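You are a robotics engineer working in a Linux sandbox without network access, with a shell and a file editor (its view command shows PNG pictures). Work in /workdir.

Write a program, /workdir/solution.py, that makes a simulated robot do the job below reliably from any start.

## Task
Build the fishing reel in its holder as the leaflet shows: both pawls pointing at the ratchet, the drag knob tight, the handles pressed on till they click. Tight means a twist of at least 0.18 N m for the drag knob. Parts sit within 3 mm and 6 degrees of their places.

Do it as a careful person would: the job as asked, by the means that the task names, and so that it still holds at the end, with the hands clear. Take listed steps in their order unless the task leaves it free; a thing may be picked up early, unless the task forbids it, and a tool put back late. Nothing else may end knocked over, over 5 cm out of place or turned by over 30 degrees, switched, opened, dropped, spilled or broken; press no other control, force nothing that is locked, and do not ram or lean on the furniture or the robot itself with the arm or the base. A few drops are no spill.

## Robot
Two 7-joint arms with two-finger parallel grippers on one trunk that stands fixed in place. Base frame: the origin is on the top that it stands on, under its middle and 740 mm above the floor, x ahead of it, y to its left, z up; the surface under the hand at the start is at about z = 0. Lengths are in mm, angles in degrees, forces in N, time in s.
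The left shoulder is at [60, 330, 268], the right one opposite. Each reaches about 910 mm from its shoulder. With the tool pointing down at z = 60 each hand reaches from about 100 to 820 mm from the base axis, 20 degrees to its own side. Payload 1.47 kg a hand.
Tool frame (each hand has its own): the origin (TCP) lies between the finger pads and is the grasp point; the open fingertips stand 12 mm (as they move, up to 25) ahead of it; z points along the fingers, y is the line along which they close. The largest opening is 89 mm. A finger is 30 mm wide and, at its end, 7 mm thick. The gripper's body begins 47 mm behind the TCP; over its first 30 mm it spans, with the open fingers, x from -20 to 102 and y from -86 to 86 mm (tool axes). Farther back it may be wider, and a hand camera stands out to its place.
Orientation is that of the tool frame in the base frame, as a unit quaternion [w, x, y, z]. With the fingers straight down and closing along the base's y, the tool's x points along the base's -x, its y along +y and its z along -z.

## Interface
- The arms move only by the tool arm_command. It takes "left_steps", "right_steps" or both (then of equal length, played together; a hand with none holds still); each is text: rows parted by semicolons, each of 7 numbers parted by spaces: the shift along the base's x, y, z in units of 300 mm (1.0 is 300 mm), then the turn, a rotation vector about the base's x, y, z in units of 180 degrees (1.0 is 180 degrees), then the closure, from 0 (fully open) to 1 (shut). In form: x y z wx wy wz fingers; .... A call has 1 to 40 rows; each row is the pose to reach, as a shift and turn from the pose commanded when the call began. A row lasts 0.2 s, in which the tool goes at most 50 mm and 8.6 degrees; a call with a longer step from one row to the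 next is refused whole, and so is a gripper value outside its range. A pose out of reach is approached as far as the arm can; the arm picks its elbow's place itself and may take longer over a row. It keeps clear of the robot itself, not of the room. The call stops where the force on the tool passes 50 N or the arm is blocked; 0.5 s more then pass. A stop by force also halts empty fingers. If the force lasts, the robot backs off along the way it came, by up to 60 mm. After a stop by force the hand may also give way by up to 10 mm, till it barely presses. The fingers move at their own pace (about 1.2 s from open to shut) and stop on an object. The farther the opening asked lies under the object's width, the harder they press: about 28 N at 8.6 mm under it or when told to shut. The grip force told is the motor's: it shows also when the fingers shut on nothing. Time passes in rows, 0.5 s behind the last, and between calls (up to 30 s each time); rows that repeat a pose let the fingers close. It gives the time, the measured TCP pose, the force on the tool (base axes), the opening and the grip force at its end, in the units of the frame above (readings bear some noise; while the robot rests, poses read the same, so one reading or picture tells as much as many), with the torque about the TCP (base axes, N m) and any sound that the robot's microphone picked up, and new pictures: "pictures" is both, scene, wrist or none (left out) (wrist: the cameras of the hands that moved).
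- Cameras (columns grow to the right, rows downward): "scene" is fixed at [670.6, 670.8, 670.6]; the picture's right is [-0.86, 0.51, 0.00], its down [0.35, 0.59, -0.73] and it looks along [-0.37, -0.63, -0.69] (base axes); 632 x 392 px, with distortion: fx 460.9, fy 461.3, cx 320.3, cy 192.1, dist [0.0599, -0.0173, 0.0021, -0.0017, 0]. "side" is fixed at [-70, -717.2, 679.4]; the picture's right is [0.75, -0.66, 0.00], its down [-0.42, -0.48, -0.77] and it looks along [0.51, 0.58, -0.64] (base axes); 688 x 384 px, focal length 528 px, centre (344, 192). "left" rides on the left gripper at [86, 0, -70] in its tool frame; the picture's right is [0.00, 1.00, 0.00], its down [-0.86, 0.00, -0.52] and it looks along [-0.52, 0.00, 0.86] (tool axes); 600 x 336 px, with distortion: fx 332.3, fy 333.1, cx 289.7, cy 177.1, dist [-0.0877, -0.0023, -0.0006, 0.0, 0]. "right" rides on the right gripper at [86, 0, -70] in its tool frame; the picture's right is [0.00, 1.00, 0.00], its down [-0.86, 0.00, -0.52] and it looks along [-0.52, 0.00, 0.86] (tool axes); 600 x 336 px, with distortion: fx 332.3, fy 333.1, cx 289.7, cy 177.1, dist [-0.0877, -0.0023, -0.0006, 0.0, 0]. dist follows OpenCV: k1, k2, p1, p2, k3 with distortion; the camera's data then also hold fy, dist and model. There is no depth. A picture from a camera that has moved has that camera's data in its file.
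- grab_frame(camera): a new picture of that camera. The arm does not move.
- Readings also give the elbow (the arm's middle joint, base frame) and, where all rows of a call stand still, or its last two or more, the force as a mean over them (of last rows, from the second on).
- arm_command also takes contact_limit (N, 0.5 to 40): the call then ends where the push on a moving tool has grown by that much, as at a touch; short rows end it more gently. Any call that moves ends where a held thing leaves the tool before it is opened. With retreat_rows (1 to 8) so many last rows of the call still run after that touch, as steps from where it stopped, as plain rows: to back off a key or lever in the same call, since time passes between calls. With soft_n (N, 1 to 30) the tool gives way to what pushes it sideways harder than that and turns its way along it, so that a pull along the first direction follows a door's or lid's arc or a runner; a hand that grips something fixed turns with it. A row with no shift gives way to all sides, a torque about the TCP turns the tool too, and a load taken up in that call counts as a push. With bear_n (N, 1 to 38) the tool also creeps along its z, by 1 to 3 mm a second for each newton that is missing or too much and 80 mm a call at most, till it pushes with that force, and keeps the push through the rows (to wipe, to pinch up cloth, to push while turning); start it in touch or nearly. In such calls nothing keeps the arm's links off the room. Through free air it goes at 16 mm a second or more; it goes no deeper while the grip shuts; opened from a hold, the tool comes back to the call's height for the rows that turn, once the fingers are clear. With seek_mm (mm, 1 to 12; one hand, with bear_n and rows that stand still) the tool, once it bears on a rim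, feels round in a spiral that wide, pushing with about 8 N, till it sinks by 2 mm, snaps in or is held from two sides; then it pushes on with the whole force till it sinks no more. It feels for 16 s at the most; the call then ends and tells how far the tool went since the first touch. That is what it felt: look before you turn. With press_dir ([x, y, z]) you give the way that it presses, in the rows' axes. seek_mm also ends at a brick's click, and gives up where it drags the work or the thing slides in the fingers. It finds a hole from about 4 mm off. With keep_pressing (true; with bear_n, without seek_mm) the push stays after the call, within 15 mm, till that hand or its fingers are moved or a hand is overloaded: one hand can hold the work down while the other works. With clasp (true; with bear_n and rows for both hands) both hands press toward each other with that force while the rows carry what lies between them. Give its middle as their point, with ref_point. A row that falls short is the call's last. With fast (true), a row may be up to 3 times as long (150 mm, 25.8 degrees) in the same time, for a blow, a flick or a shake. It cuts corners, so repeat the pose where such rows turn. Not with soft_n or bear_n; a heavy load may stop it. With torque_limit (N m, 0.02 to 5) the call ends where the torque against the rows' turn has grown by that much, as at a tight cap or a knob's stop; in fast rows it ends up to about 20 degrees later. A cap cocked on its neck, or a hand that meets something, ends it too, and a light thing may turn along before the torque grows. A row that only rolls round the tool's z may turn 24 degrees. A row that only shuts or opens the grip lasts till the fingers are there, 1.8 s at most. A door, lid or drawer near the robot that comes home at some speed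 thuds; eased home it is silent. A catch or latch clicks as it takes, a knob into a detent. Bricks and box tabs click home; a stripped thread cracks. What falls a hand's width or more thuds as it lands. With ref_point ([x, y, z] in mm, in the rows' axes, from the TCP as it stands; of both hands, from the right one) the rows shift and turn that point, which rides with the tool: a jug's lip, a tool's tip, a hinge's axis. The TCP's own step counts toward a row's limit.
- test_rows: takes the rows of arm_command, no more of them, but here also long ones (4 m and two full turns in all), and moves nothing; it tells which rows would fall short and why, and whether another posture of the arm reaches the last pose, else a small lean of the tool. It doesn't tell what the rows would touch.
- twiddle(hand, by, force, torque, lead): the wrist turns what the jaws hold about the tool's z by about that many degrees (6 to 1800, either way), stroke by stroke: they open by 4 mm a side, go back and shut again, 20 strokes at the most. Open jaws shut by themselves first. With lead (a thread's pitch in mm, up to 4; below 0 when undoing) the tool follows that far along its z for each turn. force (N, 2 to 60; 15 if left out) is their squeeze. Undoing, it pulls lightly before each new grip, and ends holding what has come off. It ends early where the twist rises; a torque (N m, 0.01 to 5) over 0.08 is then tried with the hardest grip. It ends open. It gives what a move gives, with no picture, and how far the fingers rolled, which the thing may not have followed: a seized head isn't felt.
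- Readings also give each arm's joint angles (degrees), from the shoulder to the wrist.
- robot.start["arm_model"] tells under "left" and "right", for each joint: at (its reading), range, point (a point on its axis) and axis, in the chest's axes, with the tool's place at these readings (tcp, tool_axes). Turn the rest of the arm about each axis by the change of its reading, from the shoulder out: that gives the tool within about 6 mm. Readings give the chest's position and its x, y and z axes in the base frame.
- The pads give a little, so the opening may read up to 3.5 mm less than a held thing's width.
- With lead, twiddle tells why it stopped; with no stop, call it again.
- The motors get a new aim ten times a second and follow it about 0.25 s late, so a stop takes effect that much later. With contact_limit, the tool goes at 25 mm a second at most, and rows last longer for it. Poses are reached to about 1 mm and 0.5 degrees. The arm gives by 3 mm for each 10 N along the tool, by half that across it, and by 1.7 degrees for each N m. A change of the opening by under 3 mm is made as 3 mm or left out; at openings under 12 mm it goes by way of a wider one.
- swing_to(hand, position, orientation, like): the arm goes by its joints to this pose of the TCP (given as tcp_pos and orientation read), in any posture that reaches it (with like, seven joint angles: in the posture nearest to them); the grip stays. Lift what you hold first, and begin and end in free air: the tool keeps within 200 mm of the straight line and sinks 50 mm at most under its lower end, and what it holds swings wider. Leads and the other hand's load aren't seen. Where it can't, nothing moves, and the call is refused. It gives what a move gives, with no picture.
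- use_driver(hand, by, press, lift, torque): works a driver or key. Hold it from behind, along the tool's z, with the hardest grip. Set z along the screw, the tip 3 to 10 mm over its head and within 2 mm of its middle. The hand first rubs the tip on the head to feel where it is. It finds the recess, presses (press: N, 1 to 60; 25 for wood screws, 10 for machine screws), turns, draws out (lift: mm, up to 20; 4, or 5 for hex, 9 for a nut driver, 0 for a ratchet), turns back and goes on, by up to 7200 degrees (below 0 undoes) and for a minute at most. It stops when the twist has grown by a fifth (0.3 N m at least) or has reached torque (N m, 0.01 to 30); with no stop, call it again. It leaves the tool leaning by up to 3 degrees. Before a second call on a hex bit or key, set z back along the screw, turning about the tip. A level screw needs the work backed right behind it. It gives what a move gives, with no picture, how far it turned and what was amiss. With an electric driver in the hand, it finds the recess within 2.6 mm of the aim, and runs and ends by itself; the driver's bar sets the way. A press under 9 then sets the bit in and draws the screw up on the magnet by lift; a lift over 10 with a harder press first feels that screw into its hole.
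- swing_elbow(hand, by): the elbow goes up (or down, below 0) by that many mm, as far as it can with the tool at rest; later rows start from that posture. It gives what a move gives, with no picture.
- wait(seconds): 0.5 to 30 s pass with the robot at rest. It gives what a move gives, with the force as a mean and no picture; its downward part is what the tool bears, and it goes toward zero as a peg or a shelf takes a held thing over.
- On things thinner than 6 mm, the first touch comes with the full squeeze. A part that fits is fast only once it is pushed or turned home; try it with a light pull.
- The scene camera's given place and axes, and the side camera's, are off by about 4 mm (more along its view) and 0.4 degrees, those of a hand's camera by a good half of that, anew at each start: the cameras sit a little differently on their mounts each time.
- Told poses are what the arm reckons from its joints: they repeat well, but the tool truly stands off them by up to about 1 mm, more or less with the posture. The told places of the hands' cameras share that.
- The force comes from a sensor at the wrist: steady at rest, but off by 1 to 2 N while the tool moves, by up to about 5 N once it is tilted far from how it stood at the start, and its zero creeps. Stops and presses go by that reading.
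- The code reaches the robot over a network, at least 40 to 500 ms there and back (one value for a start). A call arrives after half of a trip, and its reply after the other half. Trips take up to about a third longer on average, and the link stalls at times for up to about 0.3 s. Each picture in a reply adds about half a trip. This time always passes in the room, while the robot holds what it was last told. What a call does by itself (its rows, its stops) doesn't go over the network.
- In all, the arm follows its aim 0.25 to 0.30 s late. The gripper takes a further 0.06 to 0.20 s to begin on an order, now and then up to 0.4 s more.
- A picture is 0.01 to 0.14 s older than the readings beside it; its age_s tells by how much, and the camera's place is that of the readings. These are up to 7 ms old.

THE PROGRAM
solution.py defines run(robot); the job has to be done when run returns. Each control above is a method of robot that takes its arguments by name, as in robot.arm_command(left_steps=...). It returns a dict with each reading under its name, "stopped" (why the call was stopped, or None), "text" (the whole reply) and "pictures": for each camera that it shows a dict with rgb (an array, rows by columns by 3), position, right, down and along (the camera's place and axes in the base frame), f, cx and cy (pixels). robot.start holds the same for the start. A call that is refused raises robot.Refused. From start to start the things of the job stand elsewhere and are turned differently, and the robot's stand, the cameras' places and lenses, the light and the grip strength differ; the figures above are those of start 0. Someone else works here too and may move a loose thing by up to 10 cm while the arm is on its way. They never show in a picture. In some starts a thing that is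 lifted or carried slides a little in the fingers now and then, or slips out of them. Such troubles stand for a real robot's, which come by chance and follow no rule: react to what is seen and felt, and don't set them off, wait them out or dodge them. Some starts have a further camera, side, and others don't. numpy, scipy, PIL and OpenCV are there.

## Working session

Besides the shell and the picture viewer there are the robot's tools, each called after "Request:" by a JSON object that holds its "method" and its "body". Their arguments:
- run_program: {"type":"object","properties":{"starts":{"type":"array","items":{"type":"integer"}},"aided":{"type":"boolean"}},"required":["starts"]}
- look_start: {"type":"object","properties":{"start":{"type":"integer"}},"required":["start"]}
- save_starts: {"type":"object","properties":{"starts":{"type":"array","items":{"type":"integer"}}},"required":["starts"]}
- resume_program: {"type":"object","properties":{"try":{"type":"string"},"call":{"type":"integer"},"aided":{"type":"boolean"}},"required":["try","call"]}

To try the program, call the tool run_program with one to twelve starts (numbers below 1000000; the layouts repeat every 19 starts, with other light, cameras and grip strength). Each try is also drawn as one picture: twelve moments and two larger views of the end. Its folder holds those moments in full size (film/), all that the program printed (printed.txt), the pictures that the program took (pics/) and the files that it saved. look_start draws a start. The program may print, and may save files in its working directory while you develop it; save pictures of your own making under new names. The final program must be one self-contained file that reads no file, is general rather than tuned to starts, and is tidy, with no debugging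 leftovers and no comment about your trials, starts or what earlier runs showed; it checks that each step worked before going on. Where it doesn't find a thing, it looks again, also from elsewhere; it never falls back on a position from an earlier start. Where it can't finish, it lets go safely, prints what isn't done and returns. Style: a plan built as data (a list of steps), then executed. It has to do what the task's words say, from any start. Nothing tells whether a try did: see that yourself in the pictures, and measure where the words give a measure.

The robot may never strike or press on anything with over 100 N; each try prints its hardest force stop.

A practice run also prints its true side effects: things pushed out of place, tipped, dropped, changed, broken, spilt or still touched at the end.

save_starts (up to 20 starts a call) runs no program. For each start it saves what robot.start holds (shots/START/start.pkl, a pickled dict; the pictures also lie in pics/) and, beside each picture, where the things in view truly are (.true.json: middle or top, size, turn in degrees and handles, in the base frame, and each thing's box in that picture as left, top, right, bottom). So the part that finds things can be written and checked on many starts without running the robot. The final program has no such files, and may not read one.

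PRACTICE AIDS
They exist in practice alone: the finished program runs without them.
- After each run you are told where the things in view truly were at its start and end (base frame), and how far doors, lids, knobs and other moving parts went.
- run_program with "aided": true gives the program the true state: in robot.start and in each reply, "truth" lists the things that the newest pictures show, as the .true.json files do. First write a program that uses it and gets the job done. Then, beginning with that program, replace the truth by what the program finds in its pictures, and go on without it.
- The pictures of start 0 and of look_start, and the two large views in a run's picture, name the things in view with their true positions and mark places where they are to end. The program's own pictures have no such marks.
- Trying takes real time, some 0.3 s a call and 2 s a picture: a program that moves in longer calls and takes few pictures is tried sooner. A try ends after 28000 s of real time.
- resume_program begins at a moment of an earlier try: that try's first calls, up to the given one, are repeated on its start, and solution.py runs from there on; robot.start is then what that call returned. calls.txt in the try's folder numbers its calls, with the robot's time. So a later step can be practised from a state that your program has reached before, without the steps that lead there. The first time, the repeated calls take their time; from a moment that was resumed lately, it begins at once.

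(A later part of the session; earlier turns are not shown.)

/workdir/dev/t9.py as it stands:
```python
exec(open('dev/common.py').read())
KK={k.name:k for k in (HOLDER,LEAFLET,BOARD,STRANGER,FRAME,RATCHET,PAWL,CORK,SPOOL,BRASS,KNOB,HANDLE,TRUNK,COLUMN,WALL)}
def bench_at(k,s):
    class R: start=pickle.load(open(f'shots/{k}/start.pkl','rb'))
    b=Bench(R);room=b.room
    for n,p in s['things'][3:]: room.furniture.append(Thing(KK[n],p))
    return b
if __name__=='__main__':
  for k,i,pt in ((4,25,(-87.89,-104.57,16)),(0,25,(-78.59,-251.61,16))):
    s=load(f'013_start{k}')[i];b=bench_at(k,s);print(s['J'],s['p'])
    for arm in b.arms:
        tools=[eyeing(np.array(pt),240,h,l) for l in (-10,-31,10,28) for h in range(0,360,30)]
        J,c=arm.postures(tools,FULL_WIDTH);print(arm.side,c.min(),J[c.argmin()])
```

```bash
cd /workdir && cat dev/common.py dev/drops.py dev/why.sh dev/t21.py; grep -n "DROP\|PRINT\|refused\|no way" runs/023_start42/log.txt | cut -c1-260 | head -40
```

```text
import pickle,time,json,glob,sys
sys.path.insert(0,'dev')
from mont import mont
exec(''.join(open(f).read() for f in sorted(glob.glob('src/[a-y]_*.py'))))
np.set_printoptions(suppress=True,precision=2,linewidth=170)
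def toolpose(s):
    q=s['q'];T=shift(*s['p']);T[:3,:3]=Rotation.from_quat([*q[1:],q[0]]).as_matrix();return T
def mkview(s,mount=np.eye(4)): return View(s['pic'],s['camera'] if 'camera' in s else inv(toolpose(s))@camera_pose(s['pic']),mount,s['w'])
def draw(v,things,fixed=(),scale=4,pad=14,crop=True,mask=False):
    im=cv2.resize(v.image[...,::-1].astype(np.uint8),None,fx=scale,fy=scale,interpolation=cv2.INTER_CUBIC);U=[np.zeros((0,2))]
    for t in things:
        P,_=v.edges(t,[*things,*fixed]);uv=v.project(apply(t.pose,P));U.append(uv)
        for u in uv: cv2.circle(im,tuple(np.round((u+.5)*scale-.5).astype(int)),1 if scale>2 else 0,(0,255,0),-1)
    if mask:
        cs,_=cv2.findContours(cv2.resize(v.free,None,fx=scale,fy=scale),cv2.RETR_LIST,cv2.CHAIN_APPROX_SIMPLE);cv2.drawContours(im,cs,-1,(255,255,0),1)
    U=np.vstack(U)
    if not crop or not len(U): return im
    lo=np.maximum((U.min(0)-pad)*scale,0).astype(int);hi=((U.max(0)+pad)*scale).astype(int)
    return im[lo[1]:hi[1],lo[0]:hi[0]]
def load(run): return pickle.load(open((glob.glob(f'runs/{run}/shots.pkl') or glob.glob(f'runs/{run}*/shots.pkl'))[0],'rb'))
def vismask(v,t,others):
    P,_=t.shape.edges(apply(inv(t.pose),v.eye));Q,_=v.edges(t,[t,*others])
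    s=set(map(tuple,Q));return np.array([tuple(p) in s for p in P])
def refine(sets,build,par,sig,reaches=(6,4,3,2,2,1.5,1.5),verbose=True,viewsig=0):
    """sets: list of (views, mount or None); build(q,i)->things"""
    par=dict(par);sig=dict(sig)
    for i,(V,m) in enumerate(sets):
        if m is None:
            for k in range(6): par.setdefault(f'm{i}_{k}',0);sig[f'm{i}_{k}']=2.5 if k<3 else .25
        if viewsig:
            for j in range(len(V)):
                for c in range(3): par[f'v{i}_{j}_{c}']=0;sig[f'v{i}_{j}_{c}']=viewsig
    keys=list(sig);x0=np.array([par[k] for k in keys],float);x=x0.copy();S=np.array([sig[k] for k in keys],float)
    def setup(x,only=None):
        q=dict(par);q.update(zip(keys,x));out=[]
        for i,(V,m) in enumerate(sets):
            th=build(q,i);M=nudge([q[f'm{i}_{k}'] for k in range(6)]) if m is None else m
            for j,v in enumerate(V):
                v.pose=shift(*[q.get(f'v{i}_{j}_{c}',0) for c in range(3)])@v.told@M;out+=[(v,t,[o for o in th if o is not t]) for t in th]
        return q,out
    for reach in reaches:
        q,L=setup(x);obs=[]
        for v,t,o in L:
            k=vismask(v,t,o);P,Tn=t.shape.edges(apply(inv(t.pose),v.eye))
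            obs.append((k,*v.snap(apply(t.pose,P[k]),Tn[k]@t.pose[:3,:3].T,reach)) if k.any() else None)
        def res(x):
            q,L=setup(x);return np.concatenate([((v.project(apply(t.pose,t.shape.edges(apply(inv(t.pose),v.eye))[0][o[0]]))-o[1])*o[2]).sum(1) for (v,t,_),o in zip(L,obs) if o])
        r=res(x);g=np.concatenate([o[3] for o in obs if o]);J=[]
        for i in range(len(x)):
            try: J.append((res(x+1e-5*np.eye(len(x))[i])-r)/1e-5)
            except IndexError: J.append(-(res(x-1e-5*np.eye(len(x))[i])-r)/1e-5)
        J=np.array(J).T;dx=np.zeros(len(x))
        for it in range(8):
            e=r+J@dx;w=g/(1+(e/(0.25*reach))**2)
            H=J.T@(J*w[:,None])+np.diag(1/S**2);dx=np.linalg.solve(H,-J.T@(w*r)-(x-x0)/S**2)
        x=x+dx
    q,L=setup(x);sd=np.sqrt(np.diag(inv(H)))
    if verbose:
        print('n',len(r),'met',np.mean(g*np.exp(-.5*(e/.7)**2)).round(2),'med',np.median(np.abs(e[g>.5])).round(3))
        print('  '+', '.join('%s %.2f(%.2f)'%(k,a,b) for k,a,b in zip(keys,x,sd) if k[0]!='v' or verbose>1))
    return q,L
def note(*a,**k): pass
exec(open('dev/t9.py').read().split("if __name__")[0])
ims=[]
for run in sys.argv[1:]:
    run,*sel=run.split(':');S=load(run);L=open(f'runs/{run}/log.txt').readlines()
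    D=[i for i,l in enumerate(L) if 'PRINT' in l and 'slipped' in l]
    for i in ([D[int(k)] for k in sel] or D[-1:]):
        j=int(L[i].split()[1][1:])+1;im=S[j]['pic']['rgb'][:,90:510,::-1].copy();cv2.putText(im,f'{run[4:]} #{j}',(30,20),0,.6,(255,255,255),2);ims.append(im)
mont(ims,4,'/tmp/m.png',1)
#!/bin/bash
# why.sh run before [max]
grep -v "chart \|specks\| reel holder\| frame \[" runs/$1/log.txt | grep -B${2:-4} -m${3:-2} "PRINT" | cut -c1-${4:-200}
exec(open('dev/t20.py').read().rsplit('if __name__',1)[0])
exec('def ranking'+open('src/z_dev.py').read().split('def ranking')[1].split('def print')[0])
R={}
def note(*a): R['a']=a
D=collections.defaultdict(list);t0=time.time()
for run,s,i,pt,m in cases(sys.argv[1:]):
    if not m or m[0][0]=='peg board': continue
    big=m[0][0] in('frame','spool')
    if m[0][0] in('handle',) and i%3: continue
    v=mkview(s,s['mount'])
    v.leave_out([Thing(KK[n],p) for n,p in s['things'] if KK[n] not in(STRANGER,WALL) and norm(apply(p,KK[n].shape.middle)[:2]-pt[:2])>1])
    r=recognise([v],np.r_[pt[:2],0],ALIKE[FRAME] if big else SMALL,set(),[]);rk=R['a'][2]
    bob=float(m[0][1])>560 and float(m[0][2])>390
    n='BOB' if bob else r.kind.name if r else 'None'
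    D[n].append((rk[0][1],rk[1][1] if len(rk)>1 else 0,v.tone(rk[0][0])))
    if not bob and(n!=m[0][0] or big and abs(wrap(yaw_of(r.pose)-float(m[0][4]),r.kind.period))>10): print(run,i,m[0][0],m[0][4],'->',n,r and round(yaw_of(r.pose)),round(rk[0][1],2))
for k,v in D.items(): print(k,len(v),np.sort([a[0] for a in v])[[0,min(1,len(v)-1),-1]],'margin',round(min(a[0]-a[1] for a in v),2),collections.Counter(a[2] for a in v))
print(time.time()-t0)
48: 149.7 #24 c101 DROP frame [262.78 136.57 147.35] [ 14.99 -20.37   5.55]
50: 152.4 #24 c104 PRINT put the frame on the holder: the frame slipped out of the fingers
168: 499.3 #73 c313 PRINT put the pawl on the frame: the pawl does not sit as it should
178: 531.6 #76 c329 DROP pawl [ 381.13 -160.66  106.06] [  1.01 -17.18   0.45]
181: 534.2 #76 c332 PRINT put the pawl on the frame: the pawl slipped out of the fingers
208: 600.9 #90 c381 PRINT put the pawl on the frame: the pawl is out of reach
220: 642.4 #95 c403 refused left [ -27.9  -29.1   33.1  156.1 -160.   -50.8   53.8] [  6.33 -10.17  19.02 137.98 -91.92  -7.44  15.27] it found no way there; nothing moved
221: 642.4 #95 c403 PRINT put the pawl on the frame: the arm cannot go there: it found no way there; nothing moved
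223: 642.4 #95 c403 refused left [ -27.9  -29.1   33.1  156.1 -160.   -50.8   53.8] [-11.07 -34.16  19.01 160.72 -91.93  -6.12 -13.09] it found no way there; nothing moved
224: 642.4 #95 c403 PRINT put the pawl on the frame: the arm cannot go there: it found no way there; nothing moved
226: 642.4 #95 c403 refused left [ -27.9  -29.1   33.1  156.1 -160.   -50.8   53.8] [-11.1  -34.23  19.   160.77 -91.88  -6.11   6.  ] it found no way there; nothing moved
227: 642.4 #95 c403 PRINT put the pawl on the frame: the arm cannot go there: it found no way there; nothing moved
229: 642.4 #95 c403 refused left [ -27.9  -29.1   33.1  156.1 -160.   -50.8   53.8] [-11.08 -34.32  19.   160.82 -91.86  -6.13  25.15] it found no way there; nothing moved
230: 642.4 #95 c403 PRINT put the pawl on the frame: the arm cannot go there: it found no way there; nothing moved
233: 646.7 #95 c404 refused left [-10.3 -34.   18.5 160.9 -91.1  -5.9  62.5] [  3.53 -38.77   6.94 164.91 -33.88  31.79  71.77] it found no way there; nothing moved
234: 646.7 #95 c404 refused left [-10.3 -34.   18.5 160.9 -91.1  -5.9  62.5] [ -3.39 -36.39  12.72 162.91 -62.49  12.95  67.13] it found no way there; nothing moved
235: 646.7 #95 c404 PRINT put the pawl on the frame: the arm cannot go there: it found no way there; nothing moved
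237: 646.7 #95 c404 refused left [-10.3 -34.   18.5 160.9 -91.1  -5.9  62.5] [ 19.7  -17.78   2.81 150.33 -13.38  38.64   9.14] it found no way there; nothing moved
238: 646.7 #95 c404 refused left [-10.3 -34.   18.5 160.9 -91.1  -5.9  62.5] [  4.7  -25.89  10.66 155.62 -52.24  16.37  35.82] it found no way there; nothing moved
239: 646.7 #95 c404 PRINT take the hands clear: the arm cannot go there: it found no way there; nothing moved
241: 646.7 #95 c404 refused left [-10.3 -34.   18.5 160.9 -91.1  -5.9  62.5] [ -0.22 -13.33   2.77 146.07 -13.54  38.34  65.88] it found no way there; nothing moved
242: 646.7 #95 c404 refused left [-10.3 -34.   18.5 160.9 -91.1  -5.9  62.5] [ -5.26 -23.66  10.63 153.48 -52.32  16.22  64.19] it found no way there; nothing moved
243: 646.7 #95 c404 PRINT take the hands clear: the arm cannot go there: it found no way there; nothing moved
245: 646.7 #95 c404 refused left [-10.3 -34.   18.5 160.9 -91.1  -5.9  62.5] [ -0.29 -13.07   2.74 145.74 -13.62  38.68 -87.33] it found no way there; nothing moved
246: 646.7 #95 c404 refused left [-10.3 -34.   18.5 160.9 -91.1  -5.9  62.5] [ -5.29 -23.53  10.62 153.32 -52.36  16.39 -12.42] it found no way there; nothing moved
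247: 646.7 #95 c404 PRINT take the hands clear: the arm cannot go there: it found no way there; nothing moved
249: 646.7 #95 c404 refused left [-10.3 -34.   18.5 160.9 -91.1  -5.9  62.5] [ -0.39 -13.15   2.8  145.82 -13.46  38.65 -49.2 ] it found no way there; nothing moved
250: 646.7 #95 c404 refused left [-10.3 -34.   18.5 160.9 -91.1  -5.9  62.5] [ -5.35 -23.57  10.65 153.36 -52.28  16.38   6.65] it found no way there; nothing moved
251: 646.7 #95 c404 PRINT take the hands clear: the arm cannot go there: it found no way there; nothing moved
253: 646.7 #95 c404 refused left [-10.3 -34.   18.5 160.9 -91.1  -5.9  62.5] [ -0.11 -13.25   2.71 145.98 -13.7   38.37 104.33] it found no way there; nothing moved
254: 646.7 #95 c404 refused left [-10.3 -34.   18.5 160.9 -91.1  -5.9  62.5] [ -5.21 -23.62  10.61 153.44 -52.4   16.23  83.42] it found no way there; nothing moved
255: 646.7 #95 c404 PRINT take the hands clear: the arm cannot go there: it found no way there; nothing moved
257: 646.7 #95 c404 refused left [-10.3 -34.   18.5 160.9 -91.1  -5.9  62.5] [ 13.61 -29.03   2.76 159.44 -13.47  40.7   41.36] it found no way there; nothing moved
258: 646.7 #95 c404 refused left [-10.3 -34.   18.5 160.9 -91.1  -5.9  62.5] [  1.66 -31.52  10.63 160.17 -52.28  17.4   51.93] it found no way there; nothing moved
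259: 646.7 #95 c404 PRINT take the hands clear: the arm cannot go there: it found no way there; nothing moved
263: 675.4 #95 c410 PRINT Not done: put the pawl on the frame; put the pawl on the frame; put the cork washer on the frame; check the pawl once more; check the pawl once more; put the spool on the frame; put the brass washer on the frame; put the drag knob on 
```

```bash
cd /workdir && sed -n 182,220p runs/023_start42/log.txt | cut -c1-230; echo ------; grep -n "DROP\|PRINT\|refused\|no way" runs/023_start48/log.txt | cut -c1-200 | head -14
```

```text
 534.2 #76 c332 STEP put the pawl on the frame 2
 538.1 #76 c334 went right [ 46. -13.   2. 144. -13.  41.  56.] [-1.  0.  1. -0. -0. -0.  0.]
 539.3 #77 c336 reel holder[374.68 -50.32 -0.01 y0.3 t0.0] 0.69
 539.3 #77 c336 frame [0.64 0.35 16.00 y-89.6 t0.0] 0.69
 539.3 #77 c336 check pawl[375.96 -82.35 19.76 y91.6 t0.0] 0.05 [ 0.02 -0.24 -0.23] 0.87 [ 0.05 -0.01 -0.01 -0.01 -0.01  0.01  0.    0.01 -0.01 -0.01 -0.01 -0.02]
 542.6 #77 c338 went right [ 46. -13.   2. 144. -13.  41.  56.] [-1. -0.  1.  0.  0. -0. -0.]
 543.8 #78 c340 reel holder[374.69 -50.43 0.12 y0.3 t0.0] 0.67
 543.8 #78 c340 frame [0.70 0.36 16.00 y-89.6 t0.0] 0.66
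 548.5 #78 c342 went right [  5. -39.  -0. 146.   0.  42.  -1.] [-0.  0. -0. -0.  0. -0. -0.]
 552.7 #79 c345 went right [ -4. -41.   7. 141. -27.  79.  90.] [-1.  0.  1.  0.  1. -1. -0.]
 557.0 #80 c348 went right [  1. -54.  -0. 144.   1.  80.  -5.] [ 0. -0. -0.  0.  0. -0.  0.]
 560.6 #81 c351 went right [ 66. -66.   3. 156. -19.  68.  46.] [-2. -0.  1.  0.  2. -1. -2.]
 565.3 #82 c354 went right [ 41. -28.  -6. 134.  28.  60. -71.] [-0.  0.  0. -0.  0. -0.  0.]
 570.7 #83 c358 went right [-69. -44.   0. 137.   0.  87. -69.] [ 2. -0. -1.  0. -1.  0.  1.]
 573.1 #83 c359 went left [  5. -39.  -0. 146.   0.  42.  -1.] [-0.  0.  0. -0.  0.  0. -0.]
 577.2 #84 c362 went left [ -4. -41.   7. 141. -27.  79.  90.] [-1. -0.  1.  0.  1. -1. -1.]
 581.5 #85 c365 went left [  1. -54.  -0. 144.   1.  80.  -5.] [ 0.  0. -0. -0. -0.  0.  0.]
 585.3 #86 c368 went left [ 66. -66.   3. 156. -19.  68.  46.] [-2. -0.  1.  0.  2. -1. -2.]
 590.0 #87 c371 went left [ 41. -28.  -6. 134.  28.  60. -71.] [-0.  0. -0. -0.  0. -0. -0.]
 591.2 #88 c373 chart spool [ 220.  -242.5] 0.00 0.86
 591.2 #88 c373 chart peg board [472.5 160. ] 66.00 0.81
 591.2 #88 c373 specks [[ 220.  -242.5] [472.5 160. ] [ 463.53 -407.01] [ 460.58 -314.39] [ 473.11 -259.22] [ 368.89 -150.76] [216.28 278.66] [727.2  451.33] [672.18 514.14]] 777.50
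 595.0 #88 c375 went left [58. 41. -0. 69. -0. 81. -2.] [-0.  0.  0. -0. -0.  0.  0.]
 596.2 #89 c377 recognise [ 368.89 -150.76    0.  ] [[pawl[376.17 -148.32 9.42 y127.2 t93.4] 0.62] [pawl[375.36 -147.23 6.86 y130.3 t90.0] 0.59] [pawl[366.25 -155.03 6.86 y130.5 t90.0] 0.58] [pawl[371.79 -151.97 -0.00 y148.8 t0.0]
 599.7 #89 c379 went left [58. 46. -0. 64. -1. 91. -2.] [-0. -0.  0. -0. -0. -0.  0.]
 600.9 #90 c381 recognise [ 368.89 -150.76    0.  ] [[pawl[375.95 -147.84 9.24 y126.8 t94.9] 0.59] [pawl[375.24 -147.07 6.86 y130.9 t90.0] 0.55] [pawl[366.25 -155.02 6.86 y131.8 t90.0] 0.52] [pawl[371.62 -151.24 0.00 y150.2 t0.0] 
 600.9 #90 c381 PRINT put the pawl on the frame: the pawl is out of reach
 600.9 #90 c381 STEP put the pawl on the frame 3
 611.0 #90 c383 went left [ 22. -44.   0. 163.  -1.  71.  -8.] [-1.  0.  1.  0.  0. -0. -0.]
 612.2 #91 c385 recognise [216.28 278.66   0.  ] [[pawl[216.89 276.27 0.00 y65.6 t0.0] 0.70] [pawl[216.83 276.22 12.00 y46.0 t180.0] 0.58] [pawl[223.72 277.12 6.86 y87.4 t90.0] 0.44] [pawl[212.79 278.10 3.92 y51.7 t26.1] 0.43]] 0.
 616.2 #91 c387 went left [ 22. -38.   1. 163.  -2.  74.  -7.] [-1.  0.  1. -0.  1. -0. -1.]
 617.4 #92 c389 recognise [216.28 278.66   0.  ] [[pawl[216.62 276.49 0.00 y65.0 t0.0] 0.68] [pawl[216.61 276.45 12.00 y46.3 t180.0] 0.55] [pawl[223.48 277.13 6.86 y86.2 t90.0] 0.39] [pawl[211.64 278.88 3.53 y49.7 t29.8] 0.39]] 0.
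 624.9 #92 c391 went left [ -2. -33.  17. 160. -82.  12.  24.] [ 1.  0. -1. -0. -1.  1.  1.]
 627.4 #92 c392 went left [ -25.  -28.   31.  156. -161.  -50.   56.] [-2. -0.  1. -0.  1. -0. -1.]
 628.5 #93 c394 pick look pawl[216.51 276.73 0.00 y65.2 t0.0] 0.77
 633.5 #94 c397 pick look pawl[216.50 276.65 -0.00 y64.9 t0.0] 0.81
 638.9 #94 c400 gripped 14.0 0.43 [-0.6  0.2 -0.7]
 642.4 #95 c403 load pawl[216.06 276.36 110.12 y65.0 t0.1] 0.86 0.88 [ 0.2 -0.1  0.   0.  -0.1] [-0.1 -0.1  0.3 -0.5 -0.1]
 642.4 #95 c403 refused left [ -27.9  -29.1   33.1  156.1 -160.   -50.8   53.8] [  6.33 -10.17  19.02 137.98 -91.92  -7.44  15.27] it found no way there; nothing moved
------
55: 157.7 #25 c110 DROP frame [343.88 109.15 149.53] [  9.   -24.86  -1.68]
57: 160.1 #25 c113 PRINT put the frame on the holder: the frame slipped out of the fingers
139: 391.7 #59 c260 PRINT put the pawl on the frame: the pawl slipped out of the fingers
175: 477.8 #74 c320 refused left [-10.3 -25.9   5.9 159.1 -83.   12.6  12.4] [ -29.01  -16.25   15.22  155.37 -165.79  -56.55   19.79] it found no way there; nothing moved
177: 479.5 #74 c321 refused left [ -20.7  -21.5   11.7  157.7 -123.4  -22.1   15.4] [ -29.01  -16.25   15.22  155.37 -165.79  -56.55   19.79] it found no way there; nothing moved
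179: 480.8 #74 c322 refused left [ -27.2  -19.1   15.3  156.8 -143.5  -39.8   16.1] [ -29.01  -16.25   15.22  155.37 -165.79  -56.55   19.79] it found no way there; nothing moved
180: 480.8 #74 c322 PRINT put the pawl on the frame: the arm cannot go there: it found no way there; nothing moved
188: 506.1 #77 c337 refused left [ 42.8 -18.6 -14.1 154.9 167.2 -58.  -24. ] [ 46.18 -23.97  -8.72 158.17  86.47 -12.79  26.05] it found no way there; nothing moved
189: 506.1 #77 c337 PRINT put the pawl on the frame: the arm cannot go there: it found no way there; nothing moved
192: 508.8 #77 c338 refused left [ 16.5 -26.   -6.1 158.6  98.8  -5.  -65.5] [  -0.9   -32.26   -3.72  160.62   44.76   37.77 -106.26] it found no way there; nothing moved
193: 508.8 #77 c338 refused left [ 16.5 -26.   -6.1 158.6  98.8  -5.  -65.5] [  7.8  -29.13  -4.91 159.61  71.78  16.39 -85.88] it found no way there; nothing moved
194: 508.8 #77 c338 PRINT put the pawl on the frame: the arm cannot go there: it found no way there; nothing moved
196: 508.8 #77 c338 refused left [ 16.5 -26.   -6.1 158.6  98.8  -5.  -65.5] [  1.02  -2.15  -7.8  137.66   6.52  24.96  11.82] it found no way there; nothing moved
197: 508.8 #77 c338 refused left [ 16.5 -26.   -6.1 158.6  98.8  -5.  -65.5] [  8.76 -14.07  -6.95 148.13  52.66   9.98 -26.84] it found no way there; nothing moved
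```

```bash
cd /workdir && sed -n 259,264p runs/023_start42/log.txt | cut -c1-200; sed -n 231,233p runs/023_start42/log.txt | cut -c1-200; echo; sed -n 168,200p runs/023_start48/log.txt | cut -c1-200; cat dev/t5.py | head -40; grep -h refused runs/0*/log.txt | wc -l;  grep -c refused runs/0*/log.txt | grep -v ":0"
```

```text
 646.7 #95 c404 PRINT take the hands clear: the arm cannot go there: it found no way there; nothing moved
 646.7 #95 c404 STEP take the hands clear 6
 671.9 #95 c409 went left [-24. -30.  -1. 147. -69.  52.  21.] [ 0.  0. -0.  0. -0.  0.  0.]
 675.4 #95 c410 went left [-69. -44.  -0. 137.  -0.  87. -69.] [ 2. -0. -1. -0. -1. -0.  2.]
 675.4 #95 c410 PRINT Not done: put the pawl on the frame; put the pawl on the frame; put the cork washer on the frame; check the pawl once more; check the pawl once more; put the spool on the frame; 
 642.4 #95 c403 STEP put the pawl on the frame 7
 646.7 #95 c404 went left [-11. -34.  19. 161. -92.  -6.  64.] [ 1.  0. -1.  0.  1.  0. -1.]
 646.7 #95 c404 refused left [-10.3 -34.   18.5 160.9 -91.1  -5.9  62.5] [  3.53 -38.77   6.94 164.91 -33.88  31.79  71.77] it found no way there; nothing moved

 459.2 #72 c310 went left [ -23.   -4.   -6.  134. -129.  -29.  -10.] [-1. -0.  1. -0. -0. -0.  1.]
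 460.8 #72 c311 went left [  -8.    9.   -8.  133. -171.  -68.    8.] [ 1. -0. -1.  0.  0.  0. -0.]
 461.9 #73 c313 recognise [186.82 310.34   0.  ] [[pawl[185.02 310.29 4.87 y-88.9 t5.6] 0.85] [pawl[185.53 310.10 -0.00 y-91.9 t0.0] 0.83] [pawl[185.65 310.23 12.00 y-89.5 t180.0] 0.75] [pawl[191.51 3
 466.2 #73 c315 went left [ -1. -13.  -5. 148. -85.   6.   6.] [-2. -0.  2.  0.  0. -1. -0.]
 468.7 #73 c316 went left [  5. -35.  -1. 162.   2.  81.   4.] [-0. -0.  0.  0.  0.  0.  0.]
 469.8 #74 c318 recognise [186.82 310.34   0.  ] [[pawl[185.32 309.98 0.84 y-90.8 t2.1] 0.79] [pawl[185.12 310.11 -0.00 y-90.9 t0.0] 0.76] [pawl[185.16 310.14 12.00 y-87.8 t180.0] 0.64] [pawl[191.09 3
 477.8 #74 c320 went left [-12. -26.   7. 159. -82.  12.  12.] [ 2. -0. -2.  0. -1.  1.  1.]
 477.8 #74 c320 refused left [-10.3 -25.9   5.9 159.1 -83.   12.6  12.4] [ -29.01  -16.25   15.22  155.37 -165.79  -56.55   19.79] it found no way there; nothing moved
 479.5 #74 c321 went left [ -20.  -21.   11.  157. -124.  -22.   16.] [-1. -0.  1.  0.  1. -0. -1.]
 479.5 #74 c321 refused left [ -20.7  -21.5   11.7  157.7 -123.4  -22.1   15.4] [ -29.01  -16.25   15.22  155.37 -165.79  -56.55   19.79] it found no way there; nothing moved
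 480.8 #74 c322 went left [ -25.  -19.   13.  157. -145.  -39.   18.] [-2. -0.  2.  0.  1. -0. -1.]
 480.8 #74 c322 refused left [ -27.2  -19.1   15.3  156.8 -143.5  -39.8   16.1] [ -29.01  -16.25   15.22  155.37 -165.79  -56.55   19.79] it found no way there; nothing moved
 480.8 #74 c322 PRINT put the pawl on the frame: the arm cannot go there: it found no way there; nothing moved
 480.8 #74 c322 STEP put the pawl on the frame 2
 488.6 #74 c325 went left [  7. -19.   1. 156.  12. -49.  -3.] [-2. -0.  2.  0. -0.  0.  0.]
 492.4 #74 c326 went left [ 42. -17. -15. 155. 167. -56. -24.] [-3.  0.  3.  0.  1.  0. -1.]
 493.5 #75 c328 pick look pawl[184.83 310.18 0.84 y-91.4 t2.1] 0.84
 497.9 #76 c331 pick look pawl[184.94 310.13 0.84 y-91.7 t2.1] 0.87
 502.8 #76 c334 gripped 13.2 0.94 [0.  0.2 0.6]
 506.1 #77 c337 load pawl[184.91 310.71 111.16 y-90.8 t1.9] 0.83 0.85 [ 0.2  0.8  0.   0.  -1. ] [-0.2  0.9  0.4 -0.4 -3.4]
 506.1 #77 c337 refused left [ 42.8 -18.6 -14.1 154.9 167.2 -58.  -24. ] [ 46.18 -23.97  -8.72 158.17  86.47 -12.79  26.05] it found no way there; nothing moved
 506.1 #77 c337 PRINT put the pawl on the frame: the arm cannot go there: it found no way there; nothing moved
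 506.1 #77 c337 STEP put the pawl on the frame 3
 508.8 #77 c338 went left [ 19. -26.  -9. 158. 101.  -7. -69.] [-3. -0.  3.  1. -3.  2.  3.]
 508.8 #77 c338 refused left [ 16.5 -26.   -6.1 158.6  98.8  -5.  -65.5] [  -0.9   -32.26   -3.72  160.62   44.76   37.77 -106.26] it found no way there; nothing moved
 508.8 #77 c338 refused left [ 16.5 -26.   -6.1 158.6  98.8  -5.  -65.5] [  7.8  -29.13  -4.91 159.61  71.78  16.39 -85.88] it found no way there; nothing moved
 508.8 #77 c338 PRINT put the pawl on the frame: the arm cannot go there: it found no way there; nothing moved
 508.8 #77 c338 STEP put the pawl on the frame 4
 508.8 #77 c338 refused left [ 16.5 -26.   -6.1 158.6  98.8  -5.  -65.5] [  1.02  -2.15  -7.8  137.66   6.52  24.96  11.82] it found no way there; nothing moved
 508.8 #77 c338 refused left [ 16.5 -26.   -6.1 158.6  98.8  -5.  -65.5] [  8.76 -14.07  -6.95 148.13  52.66   9.98 -26.84] it found no way there; nothing moved
 508.8 #77 c338 PRINT put the pawl on the frame: the arm cannot go there: it found no way there; nothing moved
 508.8 #77 c338 STEP put the pawl on the frame 5
 508.8 #77 c338 refused left [ 16.5 -26.   -6.1 158.6  98.8  -5.  -65.5] [  4.96  -2.82   3.12 138.68  18.32  23.95 -21.45] it found no way there; nothing moved
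exec(open('dev/common.py').read())
def note(*a): pass
import os;DBG=os.environ.get('DBG')
K={'reel frame':FRAME,'brass ratchet':RATCHET,'steel pawl':PAWL,'cork washer':CORK,'reel spool':SPOOL,'brass washer':BRASS,'drag knob':KNOB,'reel handle':HANDLE,'peg board':BOARD,'fishing reel leaflet':LEAFLET}
for k in map(int,sys.argv[1:]):
    S=load(f'011_start{k}' if k!=1 else '011_start1/../011_start1');T={}
    for s in S:
        for t in s['truth']: T[(t['name'],tuple(t['centre']))]=t
    class R: start=pickle.load(open(f'shots/{k}/start.pkl','rb'))
    b=Bench(R);room=b.room;V=[mkview(s) for s in S[:8]]
    for v in V: v.leave_out(room.body)
    c=room.chart=Chart(V)
    room.reel=[c.search(HOLDER,[flat(350,0)],250)[0]];room.furniture=[c.search(LEAFLET,[flat(620,0,0,y) for y in range(-24,25,2)],120)[0],Thing(WALL,shift(c.far_edge))]
    for t in T.values():
        kd=K.get(t['name'])
        if kd in(None,LEAFLET): continue
        P=flat(*t['centre'][:2],t['foot_top_z'][0] if not t['tilt'] else 0,t['yaw'])
        if kd is FRAME: P=P@shift(0,14)
        if kd is PAWL: P=P@shift(-4)
        if t['tilt']: P=P@list(HANDLE.rests(True))[1][0]
        room.loose.append(Thing(kd,P))
    out=[];t0=time.time()
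    for st in PLAN:
        if not isinstance(st,Put): continue
        p=[t for t in room.loose if t.kind is st.kind][0];base=b.last(st.on)
        goals=[base.pose@st.seat@turn(z=y) for y in range(0,360,15 if st.turns_free else st.kind.period)]
        w=b.way_for(p,goals);tag=''
        if not w:
            try: w=b.way_aside(p,goals);tag='ASIDE'
            except Trouble: out.append(f'{st.kind.name} NONE {p.middle}');room.reel.append(Thing(st.kind,goals[0]));continue
        a=w.arm;rs=[]
        for j0,j1 in((a.parked,w.start),(w.start,w.end)):
            b.readings[a.side+'_joint angles']=j0;a.opening=p.kind.width+8
            try: rs.append(str(len(a.route(j1))))
            except Trouble:
                rs.append('X')
                if DBG:
                    print(k,st.kind.name,p.middle,np.round(j0),np.round(j1),a.gap(np.array([j0,j1]),a.opening))
                    for n in a.stops_by(j0):
                        for f in a.stops_by(j1):
181
runs/013_start1/log.txt:6
runs/014_start1/log.txt:3
runs/014_start4/log.txt:9
runs/014_start5/log.txt:1
runs/016_start4/log.txt:8
runs/020_start0/log.txt:4
runs/020_start10/log.txt:4
runs/020_start12/log.txt:7
runs/020_start15/log.txt:3
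runs/020_start16/log.txt:4
runs/020_start18/log.txt:14
runs/020_start3/log.txt:4
runs/020_start7/log.txt:2
runs/020_start8/log.txt:11
runs/020_start9/log.txt:2
runs/022_start20/log.txt:4
runs/022_start23/log.txt:6
runs/022_start25/log.txt:4
runs/022_start28/log.txt:11
runs/022_start29/log.txt:4
runs/022_start32/log.txt:6
runs/022_start33/log.txt:2
runs/022_start36/log.txt:2
runs/022_start37/log.txt:10
runs/023_start42/log.txt:18
runs/023_start45/log.txt:6
runs/023_start48/log.txt:26
```

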